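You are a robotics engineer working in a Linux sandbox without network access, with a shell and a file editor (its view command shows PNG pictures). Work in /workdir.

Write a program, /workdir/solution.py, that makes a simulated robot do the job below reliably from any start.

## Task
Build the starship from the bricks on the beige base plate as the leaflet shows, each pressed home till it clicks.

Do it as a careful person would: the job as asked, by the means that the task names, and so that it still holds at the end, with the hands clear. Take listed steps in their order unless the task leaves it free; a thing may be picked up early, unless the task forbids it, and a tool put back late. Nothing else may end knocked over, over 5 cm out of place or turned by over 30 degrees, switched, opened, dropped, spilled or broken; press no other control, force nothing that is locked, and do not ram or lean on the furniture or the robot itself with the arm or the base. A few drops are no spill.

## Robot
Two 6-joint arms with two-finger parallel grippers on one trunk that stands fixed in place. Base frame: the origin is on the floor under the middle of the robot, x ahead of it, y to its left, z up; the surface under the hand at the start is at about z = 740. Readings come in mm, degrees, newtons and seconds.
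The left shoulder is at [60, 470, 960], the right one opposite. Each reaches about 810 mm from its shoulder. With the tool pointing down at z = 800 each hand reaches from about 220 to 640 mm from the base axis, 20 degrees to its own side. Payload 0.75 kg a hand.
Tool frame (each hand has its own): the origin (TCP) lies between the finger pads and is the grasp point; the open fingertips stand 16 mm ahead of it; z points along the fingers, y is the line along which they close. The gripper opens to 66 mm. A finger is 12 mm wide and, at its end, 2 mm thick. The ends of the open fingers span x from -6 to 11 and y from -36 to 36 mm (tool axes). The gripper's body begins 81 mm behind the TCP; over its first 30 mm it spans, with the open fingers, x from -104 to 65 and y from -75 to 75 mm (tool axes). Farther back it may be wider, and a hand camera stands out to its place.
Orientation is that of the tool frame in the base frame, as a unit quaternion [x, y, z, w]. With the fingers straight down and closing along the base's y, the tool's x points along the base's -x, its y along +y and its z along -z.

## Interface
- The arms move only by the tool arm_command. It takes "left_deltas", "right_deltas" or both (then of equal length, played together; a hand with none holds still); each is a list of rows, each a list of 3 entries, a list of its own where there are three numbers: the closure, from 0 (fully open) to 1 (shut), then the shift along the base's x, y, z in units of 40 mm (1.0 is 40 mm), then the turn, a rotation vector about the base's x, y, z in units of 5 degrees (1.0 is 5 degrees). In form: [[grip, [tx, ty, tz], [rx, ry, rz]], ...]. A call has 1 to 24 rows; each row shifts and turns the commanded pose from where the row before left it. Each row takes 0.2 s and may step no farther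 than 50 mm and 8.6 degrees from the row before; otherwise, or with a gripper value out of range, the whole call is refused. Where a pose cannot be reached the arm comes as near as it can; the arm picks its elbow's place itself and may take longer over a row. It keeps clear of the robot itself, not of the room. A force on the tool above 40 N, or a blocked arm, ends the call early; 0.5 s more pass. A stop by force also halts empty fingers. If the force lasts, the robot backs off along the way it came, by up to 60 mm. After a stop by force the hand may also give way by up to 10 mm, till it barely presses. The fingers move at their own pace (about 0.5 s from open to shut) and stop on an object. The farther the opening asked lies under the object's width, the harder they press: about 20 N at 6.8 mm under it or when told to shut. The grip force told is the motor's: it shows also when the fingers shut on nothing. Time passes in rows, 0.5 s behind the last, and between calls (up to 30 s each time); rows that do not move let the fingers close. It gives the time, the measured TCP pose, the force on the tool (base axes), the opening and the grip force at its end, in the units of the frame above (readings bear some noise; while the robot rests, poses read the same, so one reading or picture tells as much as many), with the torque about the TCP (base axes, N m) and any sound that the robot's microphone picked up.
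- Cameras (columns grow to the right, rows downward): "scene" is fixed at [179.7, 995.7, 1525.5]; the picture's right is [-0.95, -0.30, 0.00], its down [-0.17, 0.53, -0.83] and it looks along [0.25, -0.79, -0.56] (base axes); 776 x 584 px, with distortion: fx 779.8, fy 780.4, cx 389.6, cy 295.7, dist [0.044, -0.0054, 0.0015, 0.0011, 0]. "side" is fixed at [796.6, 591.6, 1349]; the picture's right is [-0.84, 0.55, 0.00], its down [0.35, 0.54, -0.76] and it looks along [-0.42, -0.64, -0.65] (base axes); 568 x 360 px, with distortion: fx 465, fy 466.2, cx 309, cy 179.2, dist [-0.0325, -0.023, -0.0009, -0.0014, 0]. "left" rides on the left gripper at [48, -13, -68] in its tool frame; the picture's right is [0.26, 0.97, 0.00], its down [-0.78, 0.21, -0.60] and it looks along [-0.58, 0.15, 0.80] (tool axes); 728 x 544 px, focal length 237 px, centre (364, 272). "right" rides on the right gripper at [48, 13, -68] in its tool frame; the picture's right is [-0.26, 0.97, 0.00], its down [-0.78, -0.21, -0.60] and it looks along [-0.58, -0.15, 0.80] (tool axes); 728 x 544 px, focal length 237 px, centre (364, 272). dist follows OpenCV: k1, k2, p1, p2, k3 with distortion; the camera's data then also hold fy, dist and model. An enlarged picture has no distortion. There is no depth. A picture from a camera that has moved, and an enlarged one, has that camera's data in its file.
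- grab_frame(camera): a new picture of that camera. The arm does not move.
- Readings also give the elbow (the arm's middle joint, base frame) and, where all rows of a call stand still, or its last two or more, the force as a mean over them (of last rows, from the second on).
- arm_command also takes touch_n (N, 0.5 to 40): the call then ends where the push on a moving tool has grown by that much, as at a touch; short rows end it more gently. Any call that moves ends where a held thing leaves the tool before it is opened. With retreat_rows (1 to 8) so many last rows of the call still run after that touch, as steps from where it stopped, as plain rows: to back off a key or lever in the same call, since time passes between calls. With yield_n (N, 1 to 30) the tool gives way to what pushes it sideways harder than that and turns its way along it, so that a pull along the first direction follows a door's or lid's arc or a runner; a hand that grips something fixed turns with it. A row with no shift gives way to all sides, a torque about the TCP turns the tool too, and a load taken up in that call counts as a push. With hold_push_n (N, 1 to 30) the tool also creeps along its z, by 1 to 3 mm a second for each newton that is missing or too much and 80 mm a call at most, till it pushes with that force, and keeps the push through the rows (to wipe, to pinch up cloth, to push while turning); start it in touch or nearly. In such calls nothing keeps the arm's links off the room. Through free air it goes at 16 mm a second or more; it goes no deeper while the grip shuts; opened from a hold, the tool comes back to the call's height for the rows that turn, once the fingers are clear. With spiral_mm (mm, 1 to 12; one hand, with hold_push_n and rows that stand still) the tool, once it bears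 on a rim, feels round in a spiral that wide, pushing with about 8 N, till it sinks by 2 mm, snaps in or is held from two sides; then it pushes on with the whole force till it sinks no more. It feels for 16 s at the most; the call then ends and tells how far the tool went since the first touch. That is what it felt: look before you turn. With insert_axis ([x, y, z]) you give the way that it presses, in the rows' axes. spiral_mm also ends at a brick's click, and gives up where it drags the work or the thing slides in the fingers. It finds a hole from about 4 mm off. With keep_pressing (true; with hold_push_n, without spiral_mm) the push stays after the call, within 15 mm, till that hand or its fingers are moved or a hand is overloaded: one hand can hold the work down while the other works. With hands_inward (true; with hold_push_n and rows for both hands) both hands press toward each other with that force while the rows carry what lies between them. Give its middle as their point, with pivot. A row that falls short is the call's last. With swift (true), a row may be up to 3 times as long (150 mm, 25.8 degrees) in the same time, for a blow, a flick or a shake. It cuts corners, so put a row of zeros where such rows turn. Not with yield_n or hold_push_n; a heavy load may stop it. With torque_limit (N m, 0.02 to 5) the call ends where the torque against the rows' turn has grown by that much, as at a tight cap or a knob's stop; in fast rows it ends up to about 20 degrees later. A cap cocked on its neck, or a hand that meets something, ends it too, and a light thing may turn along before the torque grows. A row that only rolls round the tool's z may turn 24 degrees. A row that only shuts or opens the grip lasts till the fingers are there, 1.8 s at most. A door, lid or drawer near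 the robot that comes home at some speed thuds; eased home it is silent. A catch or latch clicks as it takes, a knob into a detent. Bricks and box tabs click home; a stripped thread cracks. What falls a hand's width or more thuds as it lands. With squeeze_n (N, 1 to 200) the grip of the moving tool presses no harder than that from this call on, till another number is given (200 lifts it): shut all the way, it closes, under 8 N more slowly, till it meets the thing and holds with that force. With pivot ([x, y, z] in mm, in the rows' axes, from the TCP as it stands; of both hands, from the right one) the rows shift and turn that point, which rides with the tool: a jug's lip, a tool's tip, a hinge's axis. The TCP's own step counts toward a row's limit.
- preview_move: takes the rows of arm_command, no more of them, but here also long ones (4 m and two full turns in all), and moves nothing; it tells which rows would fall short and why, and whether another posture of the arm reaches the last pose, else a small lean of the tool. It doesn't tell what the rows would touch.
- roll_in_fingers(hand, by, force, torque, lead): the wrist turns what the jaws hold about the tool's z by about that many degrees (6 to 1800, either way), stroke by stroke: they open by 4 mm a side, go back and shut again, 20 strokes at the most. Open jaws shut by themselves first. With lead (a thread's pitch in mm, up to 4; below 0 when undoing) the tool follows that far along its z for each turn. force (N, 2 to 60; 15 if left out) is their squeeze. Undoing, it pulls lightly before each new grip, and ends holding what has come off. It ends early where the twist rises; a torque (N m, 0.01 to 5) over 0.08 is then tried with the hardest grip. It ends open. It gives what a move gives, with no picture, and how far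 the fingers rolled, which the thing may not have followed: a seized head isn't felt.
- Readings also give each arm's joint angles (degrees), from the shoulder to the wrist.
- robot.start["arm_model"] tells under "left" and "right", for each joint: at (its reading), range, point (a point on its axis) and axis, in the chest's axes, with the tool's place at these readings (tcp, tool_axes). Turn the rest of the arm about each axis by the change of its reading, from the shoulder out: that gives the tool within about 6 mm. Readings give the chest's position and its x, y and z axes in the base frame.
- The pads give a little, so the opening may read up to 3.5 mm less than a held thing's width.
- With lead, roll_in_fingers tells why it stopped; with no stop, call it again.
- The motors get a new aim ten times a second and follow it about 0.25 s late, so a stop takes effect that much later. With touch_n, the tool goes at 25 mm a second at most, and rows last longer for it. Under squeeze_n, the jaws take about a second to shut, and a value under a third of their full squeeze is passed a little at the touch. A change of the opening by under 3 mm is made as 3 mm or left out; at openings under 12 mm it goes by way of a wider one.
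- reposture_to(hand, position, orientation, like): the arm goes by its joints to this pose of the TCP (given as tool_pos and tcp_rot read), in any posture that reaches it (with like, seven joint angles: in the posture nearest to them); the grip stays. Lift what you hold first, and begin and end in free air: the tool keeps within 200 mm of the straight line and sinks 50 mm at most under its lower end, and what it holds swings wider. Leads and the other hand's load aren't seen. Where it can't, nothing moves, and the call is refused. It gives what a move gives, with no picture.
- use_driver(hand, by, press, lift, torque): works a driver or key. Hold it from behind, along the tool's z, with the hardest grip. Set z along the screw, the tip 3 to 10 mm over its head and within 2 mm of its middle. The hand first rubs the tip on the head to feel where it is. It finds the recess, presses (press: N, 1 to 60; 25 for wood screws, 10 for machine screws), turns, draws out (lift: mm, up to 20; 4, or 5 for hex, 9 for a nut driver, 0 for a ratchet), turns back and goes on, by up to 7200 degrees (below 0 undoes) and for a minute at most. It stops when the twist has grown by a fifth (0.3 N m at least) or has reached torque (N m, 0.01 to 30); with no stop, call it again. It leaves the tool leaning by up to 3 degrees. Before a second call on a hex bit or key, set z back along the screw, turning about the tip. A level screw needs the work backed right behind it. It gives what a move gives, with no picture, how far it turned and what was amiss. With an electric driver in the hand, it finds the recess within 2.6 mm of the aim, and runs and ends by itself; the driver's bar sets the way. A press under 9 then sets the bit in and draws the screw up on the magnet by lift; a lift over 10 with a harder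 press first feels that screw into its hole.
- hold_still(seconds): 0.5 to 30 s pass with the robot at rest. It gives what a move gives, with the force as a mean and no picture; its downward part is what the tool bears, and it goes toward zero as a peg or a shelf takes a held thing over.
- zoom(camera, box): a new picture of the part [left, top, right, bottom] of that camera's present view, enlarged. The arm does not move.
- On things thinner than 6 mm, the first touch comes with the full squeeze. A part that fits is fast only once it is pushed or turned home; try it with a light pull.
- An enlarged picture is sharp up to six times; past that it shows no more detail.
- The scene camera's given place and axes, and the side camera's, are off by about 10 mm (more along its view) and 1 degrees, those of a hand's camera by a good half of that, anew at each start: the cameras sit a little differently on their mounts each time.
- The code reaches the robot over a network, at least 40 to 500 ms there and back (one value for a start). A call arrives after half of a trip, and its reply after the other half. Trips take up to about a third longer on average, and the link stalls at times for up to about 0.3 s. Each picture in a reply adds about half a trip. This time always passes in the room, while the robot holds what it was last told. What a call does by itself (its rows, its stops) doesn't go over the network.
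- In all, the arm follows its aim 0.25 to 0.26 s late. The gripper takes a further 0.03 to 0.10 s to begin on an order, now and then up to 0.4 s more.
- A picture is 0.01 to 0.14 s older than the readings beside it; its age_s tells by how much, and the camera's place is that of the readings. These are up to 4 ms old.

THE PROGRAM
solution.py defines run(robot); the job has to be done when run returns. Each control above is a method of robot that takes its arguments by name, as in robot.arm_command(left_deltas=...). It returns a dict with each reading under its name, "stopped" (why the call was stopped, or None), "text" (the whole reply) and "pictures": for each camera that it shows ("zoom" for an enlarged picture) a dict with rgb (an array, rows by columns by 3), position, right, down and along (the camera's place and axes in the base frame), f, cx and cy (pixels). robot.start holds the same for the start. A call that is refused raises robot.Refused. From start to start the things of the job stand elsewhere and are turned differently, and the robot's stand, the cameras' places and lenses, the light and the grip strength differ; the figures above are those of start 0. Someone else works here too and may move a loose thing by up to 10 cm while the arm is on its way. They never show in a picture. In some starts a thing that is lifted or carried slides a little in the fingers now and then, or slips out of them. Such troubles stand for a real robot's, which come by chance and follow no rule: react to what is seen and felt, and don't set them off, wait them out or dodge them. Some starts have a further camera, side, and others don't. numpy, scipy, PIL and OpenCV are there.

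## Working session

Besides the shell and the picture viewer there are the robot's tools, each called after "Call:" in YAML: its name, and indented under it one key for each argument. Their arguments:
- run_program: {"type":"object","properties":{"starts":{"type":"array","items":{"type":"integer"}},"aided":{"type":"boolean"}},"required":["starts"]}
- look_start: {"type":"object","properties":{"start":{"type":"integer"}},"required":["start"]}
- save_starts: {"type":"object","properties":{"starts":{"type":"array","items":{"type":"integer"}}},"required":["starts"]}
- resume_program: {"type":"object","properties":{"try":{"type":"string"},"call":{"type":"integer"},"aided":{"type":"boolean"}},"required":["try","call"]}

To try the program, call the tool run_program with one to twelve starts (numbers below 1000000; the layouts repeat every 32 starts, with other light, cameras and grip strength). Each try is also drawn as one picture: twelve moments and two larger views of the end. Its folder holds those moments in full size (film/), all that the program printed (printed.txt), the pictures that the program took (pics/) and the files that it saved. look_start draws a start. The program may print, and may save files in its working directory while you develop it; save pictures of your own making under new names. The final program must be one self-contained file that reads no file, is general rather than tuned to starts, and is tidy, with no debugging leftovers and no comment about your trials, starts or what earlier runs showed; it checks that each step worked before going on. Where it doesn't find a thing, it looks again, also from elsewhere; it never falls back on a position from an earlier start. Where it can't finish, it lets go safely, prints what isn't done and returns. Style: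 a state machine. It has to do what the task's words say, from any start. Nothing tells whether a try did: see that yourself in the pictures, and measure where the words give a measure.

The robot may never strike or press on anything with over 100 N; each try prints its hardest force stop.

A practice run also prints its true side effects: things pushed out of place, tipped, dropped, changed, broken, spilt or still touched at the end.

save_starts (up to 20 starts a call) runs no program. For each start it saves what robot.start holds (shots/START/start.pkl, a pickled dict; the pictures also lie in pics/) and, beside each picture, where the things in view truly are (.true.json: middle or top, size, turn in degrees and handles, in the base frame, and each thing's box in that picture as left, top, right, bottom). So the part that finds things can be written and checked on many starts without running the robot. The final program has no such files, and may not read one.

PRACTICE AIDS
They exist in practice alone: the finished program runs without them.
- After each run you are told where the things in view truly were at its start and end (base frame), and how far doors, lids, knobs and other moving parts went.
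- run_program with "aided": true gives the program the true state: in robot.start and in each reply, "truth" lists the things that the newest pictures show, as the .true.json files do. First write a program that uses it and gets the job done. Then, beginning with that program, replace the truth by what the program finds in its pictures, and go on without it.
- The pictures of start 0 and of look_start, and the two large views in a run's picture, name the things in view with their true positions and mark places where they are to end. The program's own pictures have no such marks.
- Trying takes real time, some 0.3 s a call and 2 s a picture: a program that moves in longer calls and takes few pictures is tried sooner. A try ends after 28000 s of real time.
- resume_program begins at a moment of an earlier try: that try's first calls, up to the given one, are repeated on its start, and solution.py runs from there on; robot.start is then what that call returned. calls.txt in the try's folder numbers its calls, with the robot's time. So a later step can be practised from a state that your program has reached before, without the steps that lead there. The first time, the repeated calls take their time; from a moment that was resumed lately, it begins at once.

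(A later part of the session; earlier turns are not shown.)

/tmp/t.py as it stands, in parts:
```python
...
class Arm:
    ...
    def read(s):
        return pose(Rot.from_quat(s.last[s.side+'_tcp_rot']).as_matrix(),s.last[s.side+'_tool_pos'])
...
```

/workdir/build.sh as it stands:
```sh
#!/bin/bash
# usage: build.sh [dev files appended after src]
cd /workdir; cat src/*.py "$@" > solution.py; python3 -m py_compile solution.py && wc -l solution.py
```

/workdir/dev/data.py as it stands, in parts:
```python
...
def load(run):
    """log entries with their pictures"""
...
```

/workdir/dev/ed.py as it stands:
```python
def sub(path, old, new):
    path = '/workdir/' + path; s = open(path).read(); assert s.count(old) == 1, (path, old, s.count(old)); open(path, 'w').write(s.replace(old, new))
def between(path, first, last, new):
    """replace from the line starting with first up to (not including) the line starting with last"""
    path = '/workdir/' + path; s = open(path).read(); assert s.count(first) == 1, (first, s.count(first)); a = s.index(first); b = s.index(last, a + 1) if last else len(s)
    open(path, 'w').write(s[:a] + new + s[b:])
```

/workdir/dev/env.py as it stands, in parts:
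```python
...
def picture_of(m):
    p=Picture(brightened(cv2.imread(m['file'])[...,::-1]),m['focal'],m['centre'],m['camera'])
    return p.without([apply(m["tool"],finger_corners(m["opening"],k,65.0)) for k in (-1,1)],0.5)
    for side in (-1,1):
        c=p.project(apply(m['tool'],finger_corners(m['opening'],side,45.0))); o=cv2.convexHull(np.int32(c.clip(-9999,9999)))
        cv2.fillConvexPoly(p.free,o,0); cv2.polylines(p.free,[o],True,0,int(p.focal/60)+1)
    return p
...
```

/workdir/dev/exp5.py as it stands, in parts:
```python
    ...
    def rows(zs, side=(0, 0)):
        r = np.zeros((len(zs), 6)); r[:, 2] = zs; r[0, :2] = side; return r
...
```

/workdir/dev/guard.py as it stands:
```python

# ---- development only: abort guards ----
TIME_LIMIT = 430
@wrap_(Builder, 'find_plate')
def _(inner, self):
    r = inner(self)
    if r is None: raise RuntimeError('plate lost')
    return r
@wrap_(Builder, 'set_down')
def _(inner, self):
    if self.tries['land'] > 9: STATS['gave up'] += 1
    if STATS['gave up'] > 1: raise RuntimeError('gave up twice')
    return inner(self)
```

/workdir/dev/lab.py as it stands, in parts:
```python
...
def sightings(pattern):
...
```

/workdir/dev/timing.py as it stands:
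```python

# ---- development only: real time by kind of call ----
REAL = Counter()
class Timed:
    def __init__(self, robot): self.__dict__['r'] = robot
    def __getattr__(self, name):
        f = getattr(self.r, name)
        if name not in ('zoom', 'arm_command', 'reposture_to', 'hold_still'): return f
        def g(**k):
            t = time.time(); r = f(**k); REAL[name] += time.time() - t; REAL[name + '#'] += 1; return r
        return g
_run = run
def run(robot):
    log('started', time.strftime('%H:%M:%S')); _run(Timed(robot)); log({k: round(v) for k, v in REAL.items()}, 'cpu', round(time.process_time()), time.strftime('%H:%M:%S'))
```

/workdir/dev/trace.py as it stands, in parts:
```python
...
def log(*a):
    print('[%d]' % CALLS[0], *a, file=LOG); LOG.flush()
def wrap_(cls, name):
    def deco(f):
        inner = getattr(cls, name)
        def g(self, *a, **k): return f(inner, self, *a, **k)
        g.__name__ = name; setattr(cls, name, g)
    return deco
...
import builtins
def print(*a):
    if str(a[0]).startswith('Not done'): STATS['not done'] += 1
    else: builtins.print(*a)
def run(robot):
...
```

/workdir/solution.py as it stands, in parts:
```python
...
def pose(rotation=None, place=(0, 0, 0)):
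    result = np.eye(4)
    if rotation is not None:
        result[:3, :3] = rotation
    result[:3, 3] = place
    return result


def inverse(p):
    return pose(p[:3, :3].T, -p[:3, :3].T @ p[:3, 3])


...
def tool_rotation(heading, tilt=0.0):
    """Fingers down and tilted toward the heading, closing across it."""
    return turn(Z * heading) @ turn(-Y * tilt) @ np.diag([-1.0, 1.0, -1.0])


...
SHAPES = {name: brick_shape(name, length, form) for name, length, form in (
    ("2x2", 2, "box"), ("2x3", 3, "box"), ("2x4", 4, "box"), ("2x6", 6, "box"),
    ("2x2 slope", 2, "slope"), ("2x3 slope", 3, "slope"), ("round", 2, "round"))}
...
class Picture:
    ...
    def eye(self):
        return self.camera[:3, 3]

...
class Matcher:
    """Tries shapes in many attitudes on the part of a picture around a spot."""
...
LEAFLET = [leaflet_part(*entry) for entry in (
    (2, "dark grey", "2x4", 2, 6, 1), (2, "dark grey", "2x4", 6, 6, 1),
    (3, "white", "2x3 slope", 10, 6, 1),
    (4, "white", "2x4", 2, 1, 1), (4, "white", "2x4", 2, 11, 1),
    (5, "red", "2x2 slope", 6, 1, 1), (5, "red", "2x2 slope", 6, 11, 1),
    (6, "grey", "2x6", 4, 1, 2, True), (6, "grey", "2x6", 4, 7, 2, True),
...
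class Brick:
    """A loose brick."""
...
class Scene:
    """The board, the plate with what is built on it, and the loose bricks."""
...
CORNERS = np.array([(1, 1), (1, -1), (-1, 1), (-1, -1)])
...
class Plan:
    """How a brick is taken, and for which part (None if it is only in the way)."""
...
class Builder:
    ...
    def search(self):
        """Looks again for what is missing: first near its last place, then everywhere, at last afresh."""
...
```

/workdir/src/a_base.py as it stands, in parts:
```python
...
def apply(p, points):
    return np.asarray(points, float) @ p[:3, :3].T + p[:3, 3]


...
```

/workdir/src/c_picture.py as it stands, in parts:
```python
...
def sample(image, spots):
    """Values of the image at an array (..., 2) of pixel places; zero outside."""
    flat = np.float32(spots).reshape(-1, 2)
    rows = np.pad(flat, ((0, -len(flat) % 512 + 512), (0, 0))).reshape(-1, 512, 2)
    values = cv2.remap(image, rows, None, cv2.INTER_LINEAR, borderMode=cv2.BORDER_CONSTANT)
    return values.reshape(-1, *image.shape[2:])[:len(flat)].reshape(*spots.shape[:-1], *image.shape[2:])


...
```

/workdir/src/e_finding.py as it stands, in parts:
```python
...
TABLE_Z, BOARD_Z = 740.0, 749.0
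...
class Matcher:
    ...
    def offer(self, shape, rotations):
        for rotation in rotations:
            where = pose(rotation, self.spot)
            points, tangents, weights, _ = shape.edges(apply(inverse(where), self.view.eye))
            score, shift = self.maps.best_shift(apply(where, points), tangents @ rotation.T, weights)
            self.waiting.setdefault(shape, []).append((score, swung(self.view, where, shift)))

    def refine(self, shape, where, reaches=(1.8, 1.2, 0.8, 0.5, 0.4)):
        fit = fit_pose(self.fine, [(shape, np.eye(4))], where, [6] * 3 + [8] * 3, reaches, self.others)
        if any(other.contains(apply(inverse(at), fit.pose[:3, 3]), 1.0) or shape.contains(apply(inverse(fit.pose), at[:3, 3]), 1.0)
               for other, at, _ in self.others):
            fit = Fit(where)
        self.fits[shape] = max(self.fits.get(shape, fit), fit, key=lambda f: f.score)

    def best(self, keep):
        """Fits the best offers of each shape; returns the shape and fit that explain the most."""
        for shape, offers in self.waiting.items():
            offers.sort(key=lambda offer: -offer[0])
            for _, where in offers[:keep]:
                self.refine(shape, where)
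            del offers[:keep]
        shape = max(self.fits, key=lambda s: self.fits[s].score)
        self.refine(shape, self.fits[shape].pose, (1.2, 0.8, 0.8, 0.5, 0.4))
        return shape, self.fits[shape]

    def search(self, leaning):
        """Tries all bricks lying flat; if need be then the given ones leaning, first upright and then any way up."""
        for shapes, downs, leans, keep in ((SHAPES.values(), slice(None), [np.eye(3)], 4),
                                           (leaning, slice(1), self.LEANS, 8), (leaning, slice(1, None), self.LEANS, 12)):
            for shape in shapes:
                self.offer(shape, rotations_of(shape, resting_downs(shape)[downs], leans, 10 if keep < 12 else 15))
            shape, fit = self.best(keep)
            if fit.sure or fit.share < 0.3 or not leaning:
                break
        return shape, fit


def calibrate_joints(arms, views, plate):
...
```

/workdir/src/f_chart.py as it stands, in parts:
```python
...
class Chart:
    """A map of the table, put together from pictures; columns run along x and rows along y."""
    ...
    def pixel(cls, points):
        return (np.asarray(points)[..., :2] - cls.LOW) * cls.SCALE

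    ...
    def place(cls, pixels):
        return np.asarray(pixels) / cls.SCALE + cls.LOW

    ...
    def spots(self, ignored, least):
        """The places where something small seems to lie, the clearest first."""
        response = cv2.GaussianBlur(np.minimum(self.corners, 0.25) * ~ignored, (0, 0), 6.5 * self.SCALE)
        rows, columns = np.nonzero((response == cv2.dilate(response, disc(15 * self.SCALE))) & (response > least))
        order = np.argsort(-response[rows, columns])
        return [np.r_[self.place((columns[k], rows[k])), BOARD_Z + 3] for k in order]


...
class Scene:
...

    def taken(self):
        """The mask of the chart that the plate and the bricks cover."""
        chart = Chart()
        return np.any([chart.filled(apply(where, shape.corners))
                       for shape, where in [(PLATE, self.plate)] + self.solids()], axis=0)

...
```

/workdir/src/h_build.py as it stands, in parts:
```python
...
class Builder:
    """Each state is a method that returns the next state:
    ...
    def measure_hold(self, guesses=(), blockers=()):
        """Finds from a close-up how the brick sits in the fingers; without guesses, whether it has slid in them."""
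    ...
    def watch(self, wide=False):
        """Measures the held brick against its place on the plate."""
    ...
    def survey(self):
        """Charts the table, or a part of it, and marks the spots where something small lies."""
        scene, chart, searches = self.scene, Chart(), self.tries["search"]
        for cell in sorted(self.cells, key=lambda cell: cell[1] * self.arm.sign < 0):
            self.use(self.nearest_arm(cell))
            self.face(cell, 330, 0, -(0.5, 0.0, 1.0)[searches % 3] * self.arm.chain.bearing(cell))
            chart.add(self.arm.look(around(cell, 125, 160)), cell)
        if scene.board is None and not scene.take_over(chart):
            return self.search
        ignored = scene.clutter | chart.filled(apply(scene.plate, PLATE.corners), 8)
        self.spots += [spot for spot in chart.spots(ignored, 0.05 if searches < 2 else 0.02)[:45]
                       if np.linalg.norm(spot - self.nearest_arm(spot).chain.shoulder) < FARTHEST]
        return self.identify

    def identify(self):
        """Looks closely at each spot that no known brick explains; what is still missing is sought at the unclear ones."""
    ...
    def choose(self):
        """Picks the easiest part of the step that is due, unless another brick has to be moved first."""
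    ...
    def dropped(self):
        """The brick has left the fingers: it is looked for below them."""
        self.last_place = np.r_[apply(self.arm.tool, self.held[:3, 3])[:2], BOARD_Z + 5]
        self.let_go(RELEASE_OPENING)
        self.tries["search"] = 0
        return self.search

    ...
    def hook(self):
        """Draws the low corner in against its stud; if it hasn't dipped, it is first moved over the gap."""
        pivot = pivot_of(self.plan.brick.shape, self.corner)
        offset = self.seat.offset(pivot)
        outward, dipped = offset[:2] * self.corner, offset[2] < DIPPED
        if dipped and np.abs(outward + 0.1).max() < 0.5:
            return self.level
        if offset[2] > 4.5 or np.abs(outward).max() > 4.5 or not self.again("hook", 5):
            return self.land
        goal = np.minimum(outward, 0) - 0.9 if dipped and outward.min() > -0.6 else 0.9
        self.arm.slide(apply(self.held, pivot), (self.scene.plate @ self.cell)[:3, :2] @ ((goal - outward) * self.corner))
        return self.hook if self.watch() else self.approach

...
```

```bash
cd /workdir/dev; python3 - <<'E'
from ed import *
sub('src/h_build.py','''np.abs(outward + 0.1).max() < 0.5:''','''np.abs(outward + 0.05).max() < 0.45 + 0.13 * self.tries["hook"]:''')
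open('guard.py','w').write('''
# ---- development only: abort guards ----
TIME_LIMIT = 1700
PROGRESS = [0, 0]
@wrap_(Builder, 'find_plate')
def _(inner, self):
    r = inner(self)
    if r is None: raise RuntimeError('plate lost')
    return r
@wrap_(Builder, 'again')
def _(inner, self, name, limit):
    t, n = self.arm.reply['time'], len(self.scene.built)
    if n > PROGRESS[0]: PROGRESS[:] = n, t
    if t - PROGRESS[1] > (300 if n else 560): raise RuntimeError('no progress')
    return inner(self, name, limit)
''')
E
cat > ident1.py <<'E'
from lab import *
import itertools
sc=Scene(); sc.plate=np.eye(4)
for run,ns in (('027_start24',(67,77,80,87,84,63)),):
    for m in sightings(run):
        if m['n'] in ns:
            p=picture_of(m)
            for leaning in ((),[SHAPES['2x2 slope']]):
                t=time.time(); b=sc.identify(p,m['spot'],20,None,leaning); print(m['n'],b and (b.colour,b.shape.name,round(b.share,2),-b.pose[2,:3]),'%.1fs'%(time.time()-t))
                if b: break
E
python3 ident1.py; cd ..; ./build.sh dev/trace.py dev/guard.py dev/timing.py; python3 -m pyflakes src/*.py 2>/dev/null | head -0; (cat dev/dry.py; cat <<'E'
pic=st['pictures']['left']
R.zoom=lambda s,camera,box: dict(st,pictures={'zoom':pic},stopped=None,time=R.t)
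Builder.watch=[f for f in [m.__dict__.get('x')]][0]
E
) > /dev/null; python3 - <<'E'
import pickle,os,sys,types
os.chdir('/tmp'); src=open('/workdir/solution.py').read(); m=types.ModuleType('s'); sys.modules['s']=m; exec(compile(src,'s','exec'),m.__dict__); globals().update({k:v for k,v in m.__dict__.items() if k[:2]!='__'})
st=pickle.load(open('/workdir/shots/6/start.pkl','rb'))
class R:
    start=st; t=0
    def arm_command(self,**k): R.t+=1; return dict(st,stopped=None,time=R.t)
    reposture_to=arm_command
    def zoom(self,camera,box): return dict(pictures={'zoom':st['pictures'][camera]},time=R.t)
b=Builder(R()); B[0]=b; b.scene.plate=pose(None,(460,100,752.2)); b.cell=LEAFLET[1].cell; b.held=inverse(pose(tool_rotation(0),(0,0,14))); b.scene.built=[LEAFLET[0]]; b.corner=CORNERS[0]
b.plan=Plan(b.arm,Brick('white',SHAPES['2x4'],np.eye(4)),LEAFLET[1],None,None,0,0,False); b.arm.loaded=True; b.home=b.scene.plate
print(b.watch(), b.watch(True), b.measure_hold([b.held,b.held])); b.arm.loaded=False
b.spots=[np.array([400.,200,752]),np.array([450.,250,752])]; print(b.identify(), b.choose()); print(open('/tmp/log.txt').read()[-900:])
E
```

```text
63 None 2.1s
63 ('black', 'round', np.float64(0.88), array([-0.  , -0.02, -1.  ])) 3.5s
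67 ('dark grey', '2x4', np.float64(0.85), array([ 0.02,  0.02, -1.  ])) 1.8s
77 ('red', '2x4', np.float64(0.92), array([ 0.01, -0.  , -1.  ])) 1.7s
80 None 1.7s
80 ('red', '2x2 slope', np.float64(0.83), array([ 0.31,  0.61, -0.73])) 3.5s
84 ('white', '2x3 slope', np.float64(0.79), array([ 0.01, -0.01, -1.  ])) 1.6s
87 None 1.8s
87 None 6.8s
2390 solution.pyTraceback (most recent call last):
  File "<stdin>", line 9, in <module>
  File "s", line 1747, in __init__
  File "s", line 663, in __init__
  File "s", line 2247, in g
  File "s", line 2272, in _
  File "s", line 2243, in log
TypeError: print() got an unexpected keyword argument 'file'
```

```bash
cd /workdir/dev; python3 - <<'E'
from ed import *
sub('dev/trace.py','''def print(*a):''','''def print(*a, **k):''')
sub('dev/trace.py','''builtins.print(*a)''','''builtins.print(*a, **k)''')
E
cat > smoke.py <<'E'
import pickle,os,sys,types
os.chdir('/tmp'); src=open('/workdir/solution.py').read(); m=types.ModuleType('s'); sys.modules['s']=m; exec(compile(src,'s','exec'),m.__dict__); globals().update({k:v for k,v in m.__dict__.items() if k[:2]!='__'})
st=pickle.load(open('/workdir/shots/6/start.pkl','rb'))
class R:
    start=st; t=0
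    class Refused(Exception): pass
    def arm_command(self,**k): R.t+=0.1; return dict(st,stopped=None,time=R.t)
    reposture_to=arm_command
    def zoom(self,camera,box): return dict(pictures={'zoom':st['pictures'][camera]},time=R.t)
b=Builder(R()); B[0]=b; b.scene.plate=pose(None,(460,100,752.2)); b.cell=LEAFLET[1].cell; b.held=inverse(pose(tool_rotation(0),(0,0,14))); b.scene.built=[LEAFLET[0]]; b.corner=CORNERS[0]
b.plan=Plan(b.arm,Brick('white',SHAPES['2x4'],np.eye(4)),LEAFLET[1],None,None,0,0,False); b.arm.loaded=True; b.home=b.scene.plate
print(b.watch(), b.watch(True), b.measure_hold([b.held,b.held])); b.arm.loaded=False
b.spots=[np.array([400.,200,752]),np.array([450.,250,752])]; print(b.identify().__name__, b.choose().__name__); print(open('/tmp/log.txt').read()[-500:])
E
cd ..; ./build.sh dev/trace.py dev/guard.py dev/timing.py; python3 dev/smoke.py; cd dev; cat > ident2.py <<'E'
from lab import *
for m in sightings('027_start24'):
    if m['n']==63:
        M=Matcher(picture_of(m),m['spot'],20,[]); M.search(())
        for s,f in M.fits.items(): print(s.name,round(f.score,1),round(f.share,2),round(f.weakest,2),-f.pose[2,:3],f.pose[:3,3]-m['spot'],[(round(float(a),1),(-w[2,:3]).round(1).tolist()) for a,w in M.waiting[s][:8]] if s.form=='round' else '')
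E
python3 ident2.py
```

```text
2390 solution.py
False False False
choose search
    out [-134.34 16.12] h 206.87 rot [ 0.8  0.5 -0.2] mid h 206.91 mis 55.78 b 1.00 pl 0.07 0.06 [0. 0. 0. 0.] LOST Fz 1.1
[5]    hold False 1.00 [0. 0. 0. 0. 0. 0.] y 0.00 w 66.1 0.1
[5] IDENTIFY t=0 
[6]      travel miss [ 71.7 140.4 -62.9  -4.5 -11.8 -33.6] joints [52. 19. 80. -0. 82. 52.]
[7]    id 7 [400. 200. 752.] none 0.8s
[8]    id 8 [450. 250. 752.] none 0.6s
[8]    id 7 [400. 200. 752.] none 10.2s
[8]    id 8 [450. 250. 752.] none 0.6s
[8] CHOOSE t=0 built 1, loose 0 drift [0. 0. 0.]

2x2 8.1 0.56 0.29 [ 0.03  0.03 -1.  ] [ 3.    1.02 -8.79] 
2x3 -18.5 0.4 0.29 [ 1.    0.02 -0.09] [ 1.07 -2.71 -1.22] 
2x4 -35.0 0.2 0.16 [ 1.   -0.   -0.03] [ 3.85 -4.09 -1.  ] 
2x6 -66.3 0.28 0.24 [ 1.   -0.02 -0.05] [2.97 0.81 1.33] 
2x2 slope -12.1 0.42 0.27 [-0.14 -0.03 -0.99] [ 2.71 -1.32 -4.81] 
2x3 slope -20.7 0.38 0.28 [-1.   -0.01 -0.01] [ 2.04 -1.23 -3.85] 
round 10.1 0.56 0.87 [0.03 0.   1.  ] [ 2.91  1.4  -9.17] [(54.1, [-0.0, 0.0, -1.0]), (53.6, [0.0, 0.0, 1.0]), (53.5, [-0.0, 0.0, 1.0]), (53.1, [0.0, 0.0, -1.0]), (52.9, [0.0, 0.0, 1.0]), (52.9, [-0.0, 0.0, 1.0]), (52.8, [-0.0, 0.0, -1.0]), (52.8, [0.0, 0.0, 1.0])]
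```

```bash
cd /workdir/dev; python3 - <<'E'
from ed import *
between('src/e_finding.py','''    def best(self, keep):''','''    def search(self, leaning):''','''    def take_offers(self, shape, count):
        offers = sorted(self.waiting[shape], key=lambda offer: -offer[0])
        self.waiting[shape] = offers[count:]
        for _, where in offers[:count]:
            self.refine(shape, where)

    def leader(self):
        return max(self.fits, key=lambda shape: self.fits[shape].score)

''')
sub('src/e_finding.py','''10 if keep < 12 else 15))
            shape, fit = self.best(keep)
''','''10 if keep < 12 else 15))
                self.take_offers(shape, keep)
            shape = self.leader()
            self.take_offers(shape, 4 if self.fits[shape].sure else 16)
            self.refine(shape, self.fits[shape].pose, (1.2, 0.8, 0.8, 0.5, 0.4))
            fit = self.fits[shape]
''')
sub('src/h_build.py','''        self.spots += [spot for spot in chart.spots(ignored, 0.05 if searches < 2 else 0.02)[:45]
                       if np.linalg''','''        spots = [scene.on_ground(spot) for spot in chart.spots(ignored, 0.05 if searches < 2 else 0.02)[:45]]
        self.spots += [spot for spot in spots if np.linalg''')
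sub('src/f_chart.py','''        return [np.r_[self.place((columns[k], rows[k])), BOARD_Z + 3] for k in order]''','''        return [self.place((columns[k], rows[k])) for k in order]''')
sub('src/f_chart.py','''    def taken(self):''','''    def on_ground(self, place):
        """About where the middle of a brick is that lies at this place."""
        return np.r_[place[:2], np.clip(sample(self.ground, Chart.pixel([place[:2]]))[0], TABLE_Z, BOARD_Z) + 5.5]

    def taken(self):''')
sub('src/h_build.py','''np.r_[apply(self.arm.tool, self.held[:3, 3])[:2], BOARD_Z + 5]''','''self.scene.on_ground(apply(self.arm.tool, self.held[:3, 3]))''')
E
python3 ident1.py; cd ..; ./build.sh dev/trace.py dev/guard.py dev/timing.py; python3 dev/smoke.py | head -3
```

```text
63 ('black', 'round', np.float64(0.88), array([-0.  , -0.02, -1.  ])) 2.1s
67 ('dark grey', '2x4', np.float64(0.85), array([ 0.02,  0.02, -1.  ])) 1.2s
77 ('red', '2x4', np.float64(0.92), array([ 0., -0., -1.])) 1.7s
80 None 2.1s
80 ('red', '2x2 slope', np.float64(0.83), array([ 0.31,  0.61, -0.73])) 2.0s
84 ('white', '2x3 slope', np.float64(0.79), array([ 0.01, -0.01, -1.  ])) 1.7s
87 None 2.1s
87 None 5.6s
2396 solution.py
False False False
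choose search
    out [-134.34 16.12] h 206.87 rot [ 0.8  0.5 -0.2] mid h 206.91 mis 55.78 b 1.00 pl 0.07 0.06 [0. 0. 0. 0.] LOST Fz 1.1
```

Call:
run_program:
  starts: [3,5,6,8,14,24]
  aided: true

```text
start 3: the program ran to its end; ended at 1717 s after 1155 calls; force stops 1, the hardest at 47 N; side effects: none; picture: runs/028_start3/film.png
truly, at the start (base frame, mm): beige base plate middle [485.0, -82.0, 751.0], turned -76.0 degrees; dark grey two-by-four brick middle [477.0, -351.0, 755.0], turned -144.0 degrees; dark grey two-by-four brick middle [560.0, -274.0, 755.0], turned -43.0 degrees; white two-by-three sloped brick middle [551.0, -359.0, 755.0], turned -70.0 degrees; white two-by-four brick middle [583.0, -176.0, 755.0], turned 133.0 degrees; white two-by-four brick middle [299.0, -357.0, 746.0], turned 27.0 degrees; red two-by-two sloped brick middle [429.0, 74.0, 755.0], turned -92.0 degrees; red two-by-two sloped brick middle [346.0, -252.0, 755.0], turned -125.0 degrees; grey two-by-six brick middle [301.0, -244.0, 746.0], turned -66.0 degrees; grey two-by-six brick middle [483.0, 70.0, 755.0], turned 87.0 degrees; black two-by-two brick middle [438.0, 133.0, 755.0], turned 139.0 degrees; white two-by-three brick middle [341.0, -106.0, 755.0], turned -141.0 degrees; white two-by-two sloped brick middle [373.0, -143.0, 755.0], turned 78.0 degrees; black round brick middle [577.0, -448.0, 746.0], turned -92.0 degrees; black round brick middle [480.0, 138.0, 755.0], turned 95.0 degrees; red two-by-four brick middle [590.0, 110.0, 755.0], turned 114.0 degrees
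truly, at the end (base frame, mm): beige base plate middle [486.0, -84.0, 751.0], turned -78.0 degrees; dark grey two-by-four brick middle [494.0, -83.0, 758.0], turned -168.0 degrees; dark grey two-by-four brick middle [462.0, -89.0, 758.0], turned 12.0 degrees; white two-by-three sloped brick middle [521.0, -77.0, 758.0], turned 12.0 degrees; white two-by-four brick middle [454.0, -50.0, 758.0], turned -168.0 degrees; white two-by-four brick middle [471.0, -129.0, 758.0], turned 12.0 degrees; red two-by-two sloped brick middle [478.0, -45.0, 758.0], turned 12.0 degrees; red two-by-two sloped brick middle [494.0, -124.0, 758.0], turned 12.0 degrees; grey two-by-six brick middle [475.0, -111.0, 767.0], turned -78.0 degrees; grey two-by-six brick middle [465.0, -64.0, 767.0], turned 102.0 degrees; black two-by-two brick middle [455.0, -91.0, 768.0], turned 102.0 degrees; white two-by-three brick middle [490.0, -84.0, 767.0], turned -168.0 degrees; white two-by-two sloped brick middle [509.0, -80.0, 767.0], turned 12.0 degrees; black round brick middle [446.0, -52.0, 767.0], turned -78.0 degrees; black round brick middle [463.0, -130.0, 767.0], turned 12.0 degrees; red two-by-four brick middle [471.0, -88.0, 779.0], turned 12.0 degrees
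built 18 t=1717 real=3233 grasp=28 missed=0 set_down=10 dropped=0 search=2 land=21 hook=60 level=18 press=18 tamp=5 stop=1

start 5: the program ran to its end; ended at 697 s after 347 calls; force stops 2, the hardest at 50 N; side effects: courier is still touched; picture: runs/028_start5/film.png
truly, at the start (base frame, mm): beige base plate middle [518.0, -42.0, 751.0], turned -110.0 degrees; dark grey two-by-four brick middle [380.0, 7.0, 755.0], turned -84.0 degrees; dark grey two-by-four brick middle [339.0, 26.0, 755.0], turned 103.0 degrees; white two-by-three sloped brick middle [296.0, -343.0, 746.0], turned -133.0 degrees; white two-by-four brick middle [303.0, -32.0, 746.0], turned -41.0 degrees; white two-by-four brick middle [298.0, -156.0, 746.0], turned -83.0 degrees; red two-by-two sloped brick middle [429.0, 124.0, 755.0], turned -92.0 degrees; red two-by-two sloped brick middle [324.0, -81.0, 746.0], turned 9.0 degrees; grey two-by-six brick middle [450.0, -240.0, 755.0], turned -52.0 degrees; grey two-by-six brick middle [483.0, 120.0, 755.0], turned 87.0 degrees; black two-by-two brick middle [427.0, 171.0, 755.0], turned -90.0 degrees; white two-by-three brick middle [284.0, -229.0, 746.0], turned -43.0 degrees; white two-by-two sloped brick middle [398.0, 92.0, 755.0], turned -5.0 degrees; black round brick middle [553.0, -294.0, 755.0], turned 113.0 degrees; black round brick middle [480.0, 188.0, 755.0], turned 95.0 degrees; red two-by-four brick middle [303.0, 183.0, 746.0], turned -23.0 degrees
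truly, at the end (base frame, mm): beige base plate middle [469.0, -189.0, 979.0], turned -100.0 degrees; dark grey two-by-four brick middle [464.0, -213.0, 986.0], turned -100.0 degrees; dark grey two-by-four brick middle [470.0, -181.0, 985.0], turned 80.0 degrees; white two-by-three sloped brick middle [475.0, -154.0, 985.0], turned 80.0 degrees; white two-by-four brick middle [303.0, -32.0, 746.0], turned -41.0 degrees; white two-by-four brick middle [298.0, -156.0, 746.0], turned -83.0 degrees; red two-by-two sloped brick middle [429.0, 124.0, 755.0], turned -92.0 degrees; red two-by-two sloped brick middle [324.0, -81.0, 746.0], turned 9.0 degrees; grey two-by-six brick middle [450.0, -240.0, 755.0], turned -52.0 degrees; grey two-by-six brick middle [483.0, 120.0, 755.0], turned 87.0 degrees; black two-by-two brick middle [427.0, 171.0, 755.0], turned -90.0 degrees; white two-by-three brick middle [284.0, -229.0, 746.0], turned -43.0 degrees; white two-by-two sloped brick middle [398.0, 92.0, 755.0], turned -5.0 degrees; black round brick middle [553.0, -294.0, 755.0], turned 113.0 degrees; black round brick middle [480.0, 188.0, 755.0], turned 95.0 degrees; red two-by-four brick middle [303.0, 183.0, 746.0], turned -23.0 degrees
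CRASH py", line 2253, in g
    def g(self, *a, **k): return f(inner, self, *a, **k)
                                 ~^^^^^^^^^^^^^^^^^^^^^^
  File "solution.py", line 2375, in _
    if r is None: raise RuntimeError('plate lost')
                  ^^^^^^^^^^^^^^^^^^^^^^^^^^^^^^^^
RuntimeError: plate lost

built 2 t=696 real=1357 grasp=4 missed=0 set_down=0 dropped=0 search=1 land=6 hook=26 level=3 press=3 tamp=2 stop=2

start 6: the program ran to its end; ended at 1430 s after 986 calls; force stops 2, the hardest at 44 N; side effects: courier is still touched; picture: runs/028_start6/film.png
truly, at the start (base frame, mm): beige base plate middle [462.0, -41.0, 751.0], turned -88.0 degrees; dark grey two-by-four brick middle [351.0, 30.0, 755.0], turned 168.0 degrees; dark grey two-by-four brick middle [304.0, -25.0, 746.0], turned 137.0 degrees; white two-by-three sloped brick middle [282.0, -96.0, 746.0], turned -95.0 degrees; white two-by-four brick middle [429.0, -128.0, 755.0], turned 148.0 degrees; white two-by-four brick middle [577.0, -314.0, 755.0], turned 68.0 degrees; red two-by-two sloped brick middle [429.0, 124.0, 755.0], turned -92.0 degrees; red two-by-two sloped brick middle [569.0, -98.0, 755.0], turned 144.0 degrees; grey two-by-six brick middle [500.0, -217.0, 755.0], turned 46.0 degrees; grey two-by-six brick middle [488.0, 145.0, 755.0], turned 2.0 degrees; black two-by-two brick middle [427.0, 171.0, 755.0], turned -90.0 degrees; white two-by-three brick middle [425.0, -338.0, 755.0], turned -131.0 degrees; white two-by-two sloped brick middle [297.0, 237.0, 746.0], turned -52.0 degrees; black round brick middle [446.0, -421.0, 746.0], turned 35.0 degrees; black round brick middle [480.0, 188.0, 755.0], turned 95.0 degrees; red two-by-four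 brick middle [515.0, 318.0, 746.0], turned -69.0 degrees
truly, at the end (base frame, mm): beige base plate middle [461.0, -97.0, 955.0], turned -8.0 degrees; dark grey two-by-four brick middle [462.0, -90.0, 962.0], turned -98.0 degrees; dark grey two-by-four brick middle [457.0, -122.0, 959.0], turned 82.0 degrees; white two-by-three sloped brick middle [466.0, -63.0, 965.0], turned 82.0 degrees; white two-by-four brick middle [418.0, -116.0, 958.0], turned -98.0 degrees; white two-by-four brick middle [497.0, -127.0, 959.0], turned 82.0 degrees; red two-by-two sloped brick middle [421.0, -92.0, 961.0], turned 82.0 degrees; red two-by-two sloped brick middle [418.0, -110.0, 978.0], turned 82.0 degrees; grey two-by-six brick middle [482.0, -118.0, 969.0], turned 172.0 degrees; grey two-by-six brick middle [434.0, -111.0, 969.0], turned -8.0 degrees; black two-by-two brick middle [456.0, -131.0, 967.0], turned -98.0 degrees; white two-by-two sloped brick middle [464.0, -75.0, 973.0], turned 82.0 degrees; black round brick middle [496.0, -136.0, 968.0], turned 82.0 degrees; black round brick middle [416.0, -125.0, 967.0], turned 172.0 degrees; red two-by-four brick middle [458.0, -116.0, 979.0], turned -98.0 degrees; light blue two-by-two sloped brick middle [461.0, -92.0, 981.0], turned 81.0 degrees
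CRASH py", line 2253, in g
    def g(self, *a, **k): return f(inner, self, *a, **k)
                                 ~^^^^^^^^^^^^^^^^^^^^^^
  File "solution.py", line 2375, in _
    if r is None: raise RuntimeError('plate lost')
                  ^^^^^^^^^^^^^^^^^^^^^^^^^^^^^^^^
RuntimeError: plate lost

built 18 t=1429 real=2766 grasp=27 missed=0 set_down=7 dropped=0 search=1 land=20 hook=47 level=20 press=20 tamp=2 stop=2

start 8: the program ran to its end; ended at 740 s after 421 calls; force stops 0; side effects: none; picture: runs/028_start8/film.png
truly, at the start (base frame, mm): beige base plate middle [442.0, -139.0, 751.0], turned -170.0 degrees; dark grey two-by-four brick middle [369.0, -34.0, 755.0], turned -167.0 degrees; dark grey two-by-four brick middle [509.0, -390.0, 755.0], turned -138.0 degrees; white two-by-three sloped brick middle [296.0, -139.0, 746.0], turned -77.0 degrees; white two-by-four brick middle [533.0, 48.0, 755.0], turned 9.0 degrees; white two-by-four brick middle [382.0, -288.0, 755.0], turned -58.0 degrees; red two-by-two sloped brick middle [429.0, 24.0, 755.0], turned -92.0 degrees; red two-by-two sloped brick middle [512.0, -344.0, 755.0], turned -34.0 degrees; grey two-by-six brick middle [598.0, -113.0, 755.0], turned 155.0 degrees; grey two-by-six brick middle [483.0, 20.0, 755.0], turned 87.0 degrees; black two-by-two brick middle [437.0, 85.0, 755.0], turned -37.0 degrees; white two-by-three brick middle [387.0, -522.0, 746.0], turned 124.0 degrees; white two-by-two sloped brick middle [355.0, -170.0, 755.0], turned 169.0 degrees; black round brick middle [559.0, -284.0, 755.0], turned 156.0 degrees; black round brick middle [480.0, 88.0, 755.0], turned 95.0 degrees; red two-by-four brick middle [502.0, 259.0, 746.0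], turned -101.0 degrees
truly, at the end (base frame, mm): beige base plate middle [448.0, -135.0, 751.0], turned -173.0 degrees; dark grey two-by-four brick middle [424.0, -137.0, 758.0], turned -173.0 degrees; dark grey two-by-four brick middle [456.0, -134.0, 758.0], turned -173.0 degrees; white two-by-three sloped brick middle [483.0, -130.0, 758.0], turned 7.0 degrees; white two-by-four brick middle [533.0, 48.0, 755.0], turned 9.0 degrees; white two-by-four brick middle [428.0, -177.0, 758.0], turned 7.0 degrees; red two-by-two sloped brick middle [429.0, 24.0, 755.0], turned -92.0 degrees; red two-by-two sloped brick middle [512.0, -344.0, 755.0], turned -34.0 degrees; grey two-by-six brick middle [598.0, -113.0, 755.0], turned 155.0 degrees; grey two-by-six brick middle [483.0, 20.0, 755.0], turned 87.0 degrees; black two-by-two brick middle [437.0, 85.0, 755.0], turned -37.0 degrees; white two-by-three brick middle [387.0, -522.0, 746.0], turned 124.0 degrees; white two-by-two sloped brick middle [355.0, -170.0, 755.0], turned 169.0 degrees; black round brick middle [559.0, -284.0, 755.0], turned 156.0 degrees; black round brick middle [480.0, 88.0, 755.0], turned 95.0 degrees; red two-by-four brick middle [502.0, 259.0, 746.0], turned -101.0 degrees
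CRASH er, self, *a, **k)
                                 ~^^^^^^^^^^^^^^^^^^^^^^
  File "solution.py", line 2381, in _
    if t - PROGRESS[1] > (300 if n else 560): raise RuntimeError('no progress')
                                              ^^^^^^^^^^^^^^^^^^^^^^^^^^^^^^^^^
RuntimeError: no progress

built 4 t=739 real=1445 grasp=4 missed=0 set_down=0 dropped=0 search=4 land=5 hook=12 level=5 press=4 tamp=0 stop=0

start 14: the program ran to its end; ended at 1717 s after 1133 calls; force stops 1, the hardest at 50 N; side effects: none; picture: runs/028_start14/film.png
truly, at the start (base frame, mm): beige base plate middle [462.0, 59.0, 751.0], turned -88.0 degrees; dark grey two-by-four brick middle [308.0, -229.0, 746.0], turned -60.0 degrees; dark grey two-by-four brick middle [376.0, 183.0, 755.0], turned 37.0 degrees; white two-by-three sloped brick middle [516.0, -48.0, 755.0], turned 57.0 degrees; white two-by-four brick middle [419.0, -64.0, 755.0], turned -178.0 degrees; white two-by-four brick middle [381.0, -323.0, 746.0], turned 131.0 degrees; red two-by-two sloped brick middle [420.0, 244.0, 755.0], turned -168.0 degrees; red two-by-two sloped brick middle [604.0, 52.0, 755.0], turned 173.0 degrees; grey two-by-six brick middle [560.0, -244.0, 755.0], turned -154.0 degrees; grey two-by-six brick middle [483.0, 220.0, 755.0], turned 87.0 degrees; black two-by-two brick middle [447.0, 289.0, 755.0], turned -172.0 degrees; white two-by-three brick middle [557.0, -143.0, 755.0], turned 73.0 degrees; white two-by-two sloped brick middle [621.0, 199.0, 746.0], turned -4.0 degrees; black round brick middle [539.0, -310.0, 746.0], turned -171.0 degrees; black round brick middle [480.0, 288.0, 755.0], turned 95.0 degrees; red two-by-four brick middle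 [540.0, 164.0, 755.0], turned -61.0 degrees
truly, at the end (base frame, mm): beige base plate middle [459.0, 62.0, 751.0], turned -89.0 degrees; dark grey two-by-four brick middle [459.0, 54.0, 758.0], turned -89.0 degrees; dark grey two-by-four brick middle [459.0, 86.0, 758.0], turned -89.0 degrees; white two-by-three sloped brick middle [516.0, -48.0, 755.0], turned 57.0 degrees; white two-by-four brick middle [499.0, 87.0, 758.0], turned -89.0 degrees; white two-by-four brick middle [419.0, 86.0, 758.0], turned -89.0 degrees; red two-by-two sloped brick middle [499.0, 63.0, 758.0], turned -89.0 degrees; red two-by-two sloped brick middle [604.0, 52.0, 755.0], turned 173.0 degrees; grey two-by-six brick middle [483.0, 79.0, 767.0], turned 1.0 degrees; grey two-by-six brick middle [435.0, 78.0, 767.0], turned -179.0 degrees; black two-by-two brick middle [459.0, 94.0, 767.0], turned 91.0 degrees; white two-by-three brick middle [459.0, 58.0, 767.0], turned 91.0 degrees; white two-by-two sloped brick middle [460.0, 38.0, 768.0], turned -89.0 degrees; black round brick middle [499.0, 95.0, 767.0], turned -179.0 degrees; black round brick middle [419.0, 94.0, 767.0], turned 1.0 degrees; red two-by-four brick middle [459.0, 78.0, 777.0], turned -89.0 degrees
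built 16 t=1716 real=3494 grasp=23 missed=0 set_down=7 dropped=0 search=5 land=19 hook=54 level=19 press=16 tamp=5 stop=1

start 24: the program ran to its end; ended at 1515 s after 1056 calls; force stops 1, the hardest at 47 N; side effects: none; picture: runs/028_start24/film.png
truly, at the start (base frame, mm): beige base plate middle [518.0, -70.0, 751.0], turned -44.0 degrees; dark grey two-by-four brick middle [298.0, -314.0, 746.0], turned 41.0 degrees; dark grey two-by-four brick middle [605.0, -218.0, 755.0], turned 66.0 degrees; white two-by-three sloped brick middle [593.0, -277.0, 755.0], turned 100.0 degrees; white two-by-four brick middle [377.0, -264.0, 755.0], turned -124.0 degrees; white two-by-four brick middle [398.0, -180.0, 755.0], turned -83.0 degrees; red two-by-two sloped brick middle [449.0, 99.0, 755.0], turned -38.0 degrees; red two-by-two sloped brick middle [557.0, -299.0, 755.0], turned -175.0 degrees; grey two-by-six brick middle [372.0, -456.0, 746.0], turned 0.0 degrees; grey two-by-six brick middle [483.0, 70.0, 755.0], turned 87.0 degrees; black two-by-two brick middle [415.0, 143.0, 755.0], turned 79.0 degrees; white two-by-three brick middle [437.0, -302.0, 755.0], turned -3.0 degrees; white two-by-two sloped brick middle [534.0, 120.0, 755.0], turned 154.0 degrees; black round brick middle [300.0, -139.0, 746.0], turned 1.0 degrees; black round brick middle [480.0, 138.0, 755.0], turned 95.0 degrees; red two-by-four brick middle [359.0, 112.0, 755.0], turned -101.0 degrees
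truly, at the end (base frame, mm): beige base plate middle [501.0, -91.0, 751.0], turned -38.0 degrees; dark grey two-by-four brick middle [506.0, -85.0, 758.0], turned 52.0 degrees; dark grey two-by-four brick middle [486.0, -110.0, 758.0], turned 52.0 degrees; white two-by-three sloped brick middle [523.0, -63.0, 758.0], turned 52.0 degrees; white two-by-four brick middle [455.0, -85.0, 758.0], turned -128.0 degrees; white two-by-four brick middle [518.0, -135.0, 758.0], turned -128.0 degrees; red two-by-two sloped brick middle [522.0, -129.0, 777.0], turned 52.0 degrees; red two-by-two sloped brick middle [459.0, -79.0, 777.0], turned 52.0 degrees; grey two-by-six brick middle [472.0, -89.0, 767.0], turned -38.0 degrees; grey two-by-six brick middle [510.0, -119.0, 767.0], turned -38.0 degrees; black two-by-two brick middle [481.0, -116.0, 767.0], turned 52.0 degrees; white two-by-three brick middle [503.0, -88.0, 767.0], turned 52.0 degrees; white two-by-two sloped brick middle [516.0, -72.0, 767.0], turned 52.0 degrees; black round brick middle [513.0, -141.0, 767.0], turned -38.0 degrees; black round brick middle [450.0, -92.0, 767.0], turned 52.0 degrees; red two-by-four brick middle [491.0, -104.0, 777.0], turned -128.0 degrees
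built 19 t=1514 real=3300 grasp=30 missed=0 set_down=11 dropped=0 search=0 land=20 hook=55 level=19 press=19 tamp=3 stop=1
```

```bash
cd /workdir/runs; for s in 5 6; do echo "=== $s"; grep -v "text\|started" 028_start$s/log.txt | grep -n "" | tail -75 | cut -d: -f2- | cut -c1-175 | grep -v "^  \|^Trace\|^Runtime" | tail -42; done
```

```text
=== 5
[277]      STOPPED stopped in row 2 (right hand): the force on the tool passed its limit at 50 N (the readings are from after the
[277]    push 46 F [0.1, -1.2, 3.9]
[278]    push 0 F [-2.2, -2.5, 1.7]
[281]    verify   out [-0.28 -0.12] h -1.00 rot [ 0.5  1.8 -0.1] mid h -0.68 mis 0.22 b 0.72 pl 0.79 0.91 [-2.2 -1.  -0.2 -0.1] Fz -2.3
[281] TAMP t=551 
[284]    settle True 1 [ 1.   0.6  0.7  0.2 -0.1 -0.3]
[286]    push 24 F [8.1, 8.4, 22.1]
[287]    push 31 F [8.0, 6.6, 29.9]
[288]    push 37 F [6.8, 7.5, 34.8]
[289]      STOPPED stopped in row 2 (right hand): the force on the tool passed its limit at 44 N (the readings are from after the
[289]    push 46 F [0.6, 0.3, 1.8]
[290]    push 0 F [1.1, 0.8, 1.3]
[293]    verify   out [-0.09 -0.04] h -0.27 rot [-0.2  0.  -0. ] mid h -0.28 mis 0.11 b 0.72 pl 0.78 0.90 [3.7 1.1 0.1 0. ] Fz -3.2
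[294]    id 294 [484. -45. 756.] none 3.5s
[294] SEARCH t=570 
[297]    find_plate True [ 0.6  0.8  0.5 -0.4 -0.2  0. ]
[297] SURVEY t=583 [ 1.7  0.4 -0.5 -3.3 -0.3 -2.2] [-0.4  0.1  0.3 -0.5  2.4 -0.2]
[298]      travel miss [3.6 2.4 5.4 0.3 0.8 0.4] joints [28. 32. 59. -0. 71. -0.]
[300]      travel miss [ 4.7  0.7  6.  -0.1  1.   0.1] joints [37. 27. 62. -0. 88. -1.]
[302]      travel miss [ 4.6 -0.9  4.1 -0.6  1.3  0. ] joints [51.  4. 95. -0. 77. -0.]
[310] IDENTIFY t=609 
[312]    id 312 [602. 269. 754.] none 1.3s
[314]    id 314 [343. 273. 754.] none 1.2s
[317]      travel miss [-1.3 -1.1 -8.8 -0.5  0.3  0.1] joints [44. 44. 59.  1. 61. -1.]
[318]    id 318 [484. -45. 756.] white 2x3 slope 0.77 [2.5 3.9 1.6] down [-0.  0. -1.] 1.2s
[319]      travel miss [-5.  -1.6 -5.9 -0.4  1.1 -0.1] joints [ 20.  -7. 140.   2.  31.  -3.]
[320]    id 320 [ 337. -355.  754.] none 1.4s
[320] CHOOSE t=638 built 2, loose 17 drift [-21.4 -12.3   1.9]
[320] INSPECT t=638 white 2x3 slope for 3 at [486. -41. 759.]: right cost 7.9 tilt 15 heading 71 twist 0 opening 24
[322]    id 322 [486. -41. 759.] white 2x3 slope 0.77 [-0.2 -0.2  0.5] down [-0.  0. -1.] 1.1s
[322] GRASP t=645 white 2x3 slope for 3 at [486. -41. 759.]: right cost 7.9 tilt 14 heading 70 twist 0 opening 24 corr [-0.1 -0.3  0.5]
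[333]    settle False 5 [ 0.5  0.1 -1.1  2.   1.2  0.4]
[336]    hold True 0.67 [-0.4  0.3  2.2 -1.8 -2.9 -0.6] y 0.28 w 14.7 32.7
[336]    setting_down 13.1 [393.  -9. 773.] tilt 10 heading 45
[336] APPROACH t=666 cost 10.2
[336]    corners [(1, 1)] tilt 12 heading 70 bearing 45 J [ 44.  56.  54.   5.  55. -28.] away [1. 0.]
[339]    approach out [2.11 1.61] h 25.89 rot [-9.   6.8 -0.2]  b 0.67 pl 0.17 0.18 [0. 0. 0. 0.] LOST Fz 1.7
[347]    find_plate False [0. 0. 0. 0. 0. 0.]
[347] Traceback (most recent call last):

[347] built 2 t=696 real=1357 grasp=4 missed=0 set_down=0 dropped=0 search=1 land=6 hook=26 level=3 press=3 tamp=2 stop=2
[347] {'reposture_to': 30, 'reposture_to#': 10, 'arm_command': 807, 'arm_command#': 177, 'zoom': 346, 'zoom#': 160} cpu 111 17:11:30
=== 6
[923]       slide meant [-2.6 -1.4] got [-2.3 -1.4 -0. ] joints [ 23   0   0   8  16 -12]
[925]    hook     out [-0.01 -0.14] h 0.83 rot [9.1 6.9 0.1]  b 0.83 pl 0.74 0.76 [-0.6 -0.8  0.1  0.2] Fz 4.5
[928]    level    out [0.06 -0.06] h 1.22 rot [ 0.3 -0.6  0. ] mid h 1.16 mis 0.19 b 0.83 pl 0.77 0.83 [ 1.1 -1.8 -0.  -0. ] Fz 4.7
[929]    push 15 F [4.5, 6.2, 14.4]
[932]    press    out [-0.01 -0.04] h 0.35 rot [ 0.4 -0.2  0. ] mid h 0.35 mis 0.56 b 0.83 pl 0.76 0.81 [-1.2  1.  -0.  -0.3] Fz 12.7
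[933]    push 22 F [5.5, 5.8, 21.4]
[936]    hold True 0.78 [-0.4 -0.  -1.1  0.4 -1.5 -0.5] y -0.04 w 14.4 33.2
[936]    press    out [0.09 -0.01] h 0.32 rot [-0. -1.  0.] mid h 0.17 mis 0.61 b 0.78 pl 0.75 0.80 [-0.9  1.4 -0.1 -0.1] Fz 20.6
[937]    push 2 F [-1.3, -2.8, 0.2]
[937] RELEASE t=1342 
[940]    verify   out [-0.26 -0.18] h 0.88 rot [-0.2 -1.4  0.2] mid h 0.65 mis 0.49 b 0.78 pl 0.75 0.79 [-0.7  0.8  0.   0.1] Fz -3.3
[940] TAMP t=1345 
[943]    settle True 1 [ 0.9  0.2  1.4  0.3 -0.2 -0. ]
[945]    push 24 F [4.0, 2.3, 22.1]
[946]    push 31 F [6.7, 7.4, 30.4]
[947]      STOPPED stopped in row 3 (right hand): the force on the tool passed its limit at 41 N (the readings are from after the
[947]    push 37 F [-0.6, 0.8, 1.6]
[948]    push 0 F [0.6, 0.5, 1.5]
[951]    verify   out [-0.45 -0.21] h 1.06 rot [ 0.2 -1.4  0.1] mid h 0.87 mis 0.56 b 0.78 pl 0.77 0.82 [-0.6  1.  -0.1  0.1] Fz -3.2
[951] TAMP t=1358 
[954]    settle True 1 [-0.4 -0.4  1.4 -0.2 -0.1 -0.4]
[956]    push 24 F [5.4, 6.3, 26.8]
[957]    push 31 F [2.6, 2.6, 34.3]
[958]      STOPPED stopped in row 2 (right hand): the force on the tool passed its limit at 44 N (the readings are from after the
[958]    push 37 F [0.6, 1.3, 2.4]
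[959]    push 0 F [0.0, 0.9, 1.5]
[962]    verify   out [-0.48 -0.18] h 1.09 rot [ 0.2 -1.4  0.1] mid h 0.90 mis 0.57 b 0.78 pl 0.76 0.81 [-0.7  0.8  0.1  0.1] Fz -2.6
[963]    id 963 [442. -40. 785.] white 2x3 slope 0.73 [-1.2 -0.8  0.4] down [-0. -0. -1.] 1.1s
[963] CHOOSE t=1372 built 18, loose 1 drift [-5.8  1.5 -1.3]
[963] INSPECT t=1372 white 2x3 slope for 13 at [440. -40. 788.]: right cost 2.3 tilt 5 heading 0 twist 0 opening 24
[965]    id 965 [440. -40. 788.] white 2x3 slope 0.69 [ 1.3  0.1 -0.7] down [ 0.  0. -1.] 3.5s
[965] GRASP t=1376 white 2x3 slope for 13 at [441. -40. 788.]: right cost 2.4 tilt 4 heading 0 twist 0 opening 24 corr [ 0.3 -0.1 -0.7]
[972]    settle True 1 [-0.5  0.  -0.7  0.1  0.2 -0. ]
[975]    hold True 0.84 [ 0.7  0.1  0.3 -0.1 -0.7 -0.3] y 0.07 w 14.4 32.8
[975] APPROACH t=1389 cost 2.0
[975]    corners [(-1, -1), (1, -1), (-1, 1)] tilt 4 heading 0 bearing 48 J [49. 54. 53. -2. 71. 54.] away [0. 0.]
[978]    approach out [2.72 1.74] h 22.34 rot [ 8.7 -6.7 -0. ]  b 0.84 pl 0.13 0.13 [0. 0. 0. 0.] LOST Fz -1.5
[986]    find_plate False [0. 0. 0. 0. 0. 0.]
[986] Traceback (most recent call last):

[986] built 18 t=1429 real=2766 grasp=27 missed=0 set_down=7 dropped=0 search=1 land=20 hook=47 level=20 press=20 tamp=2 stop=2
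[986] {'reposture_to': 35, 'reposture_to#': 24, 'arm_command': 1981, 'arm_command#': 558, 'zoom': 421, 'zoom#': 404} cpu 264 17:34:57
```

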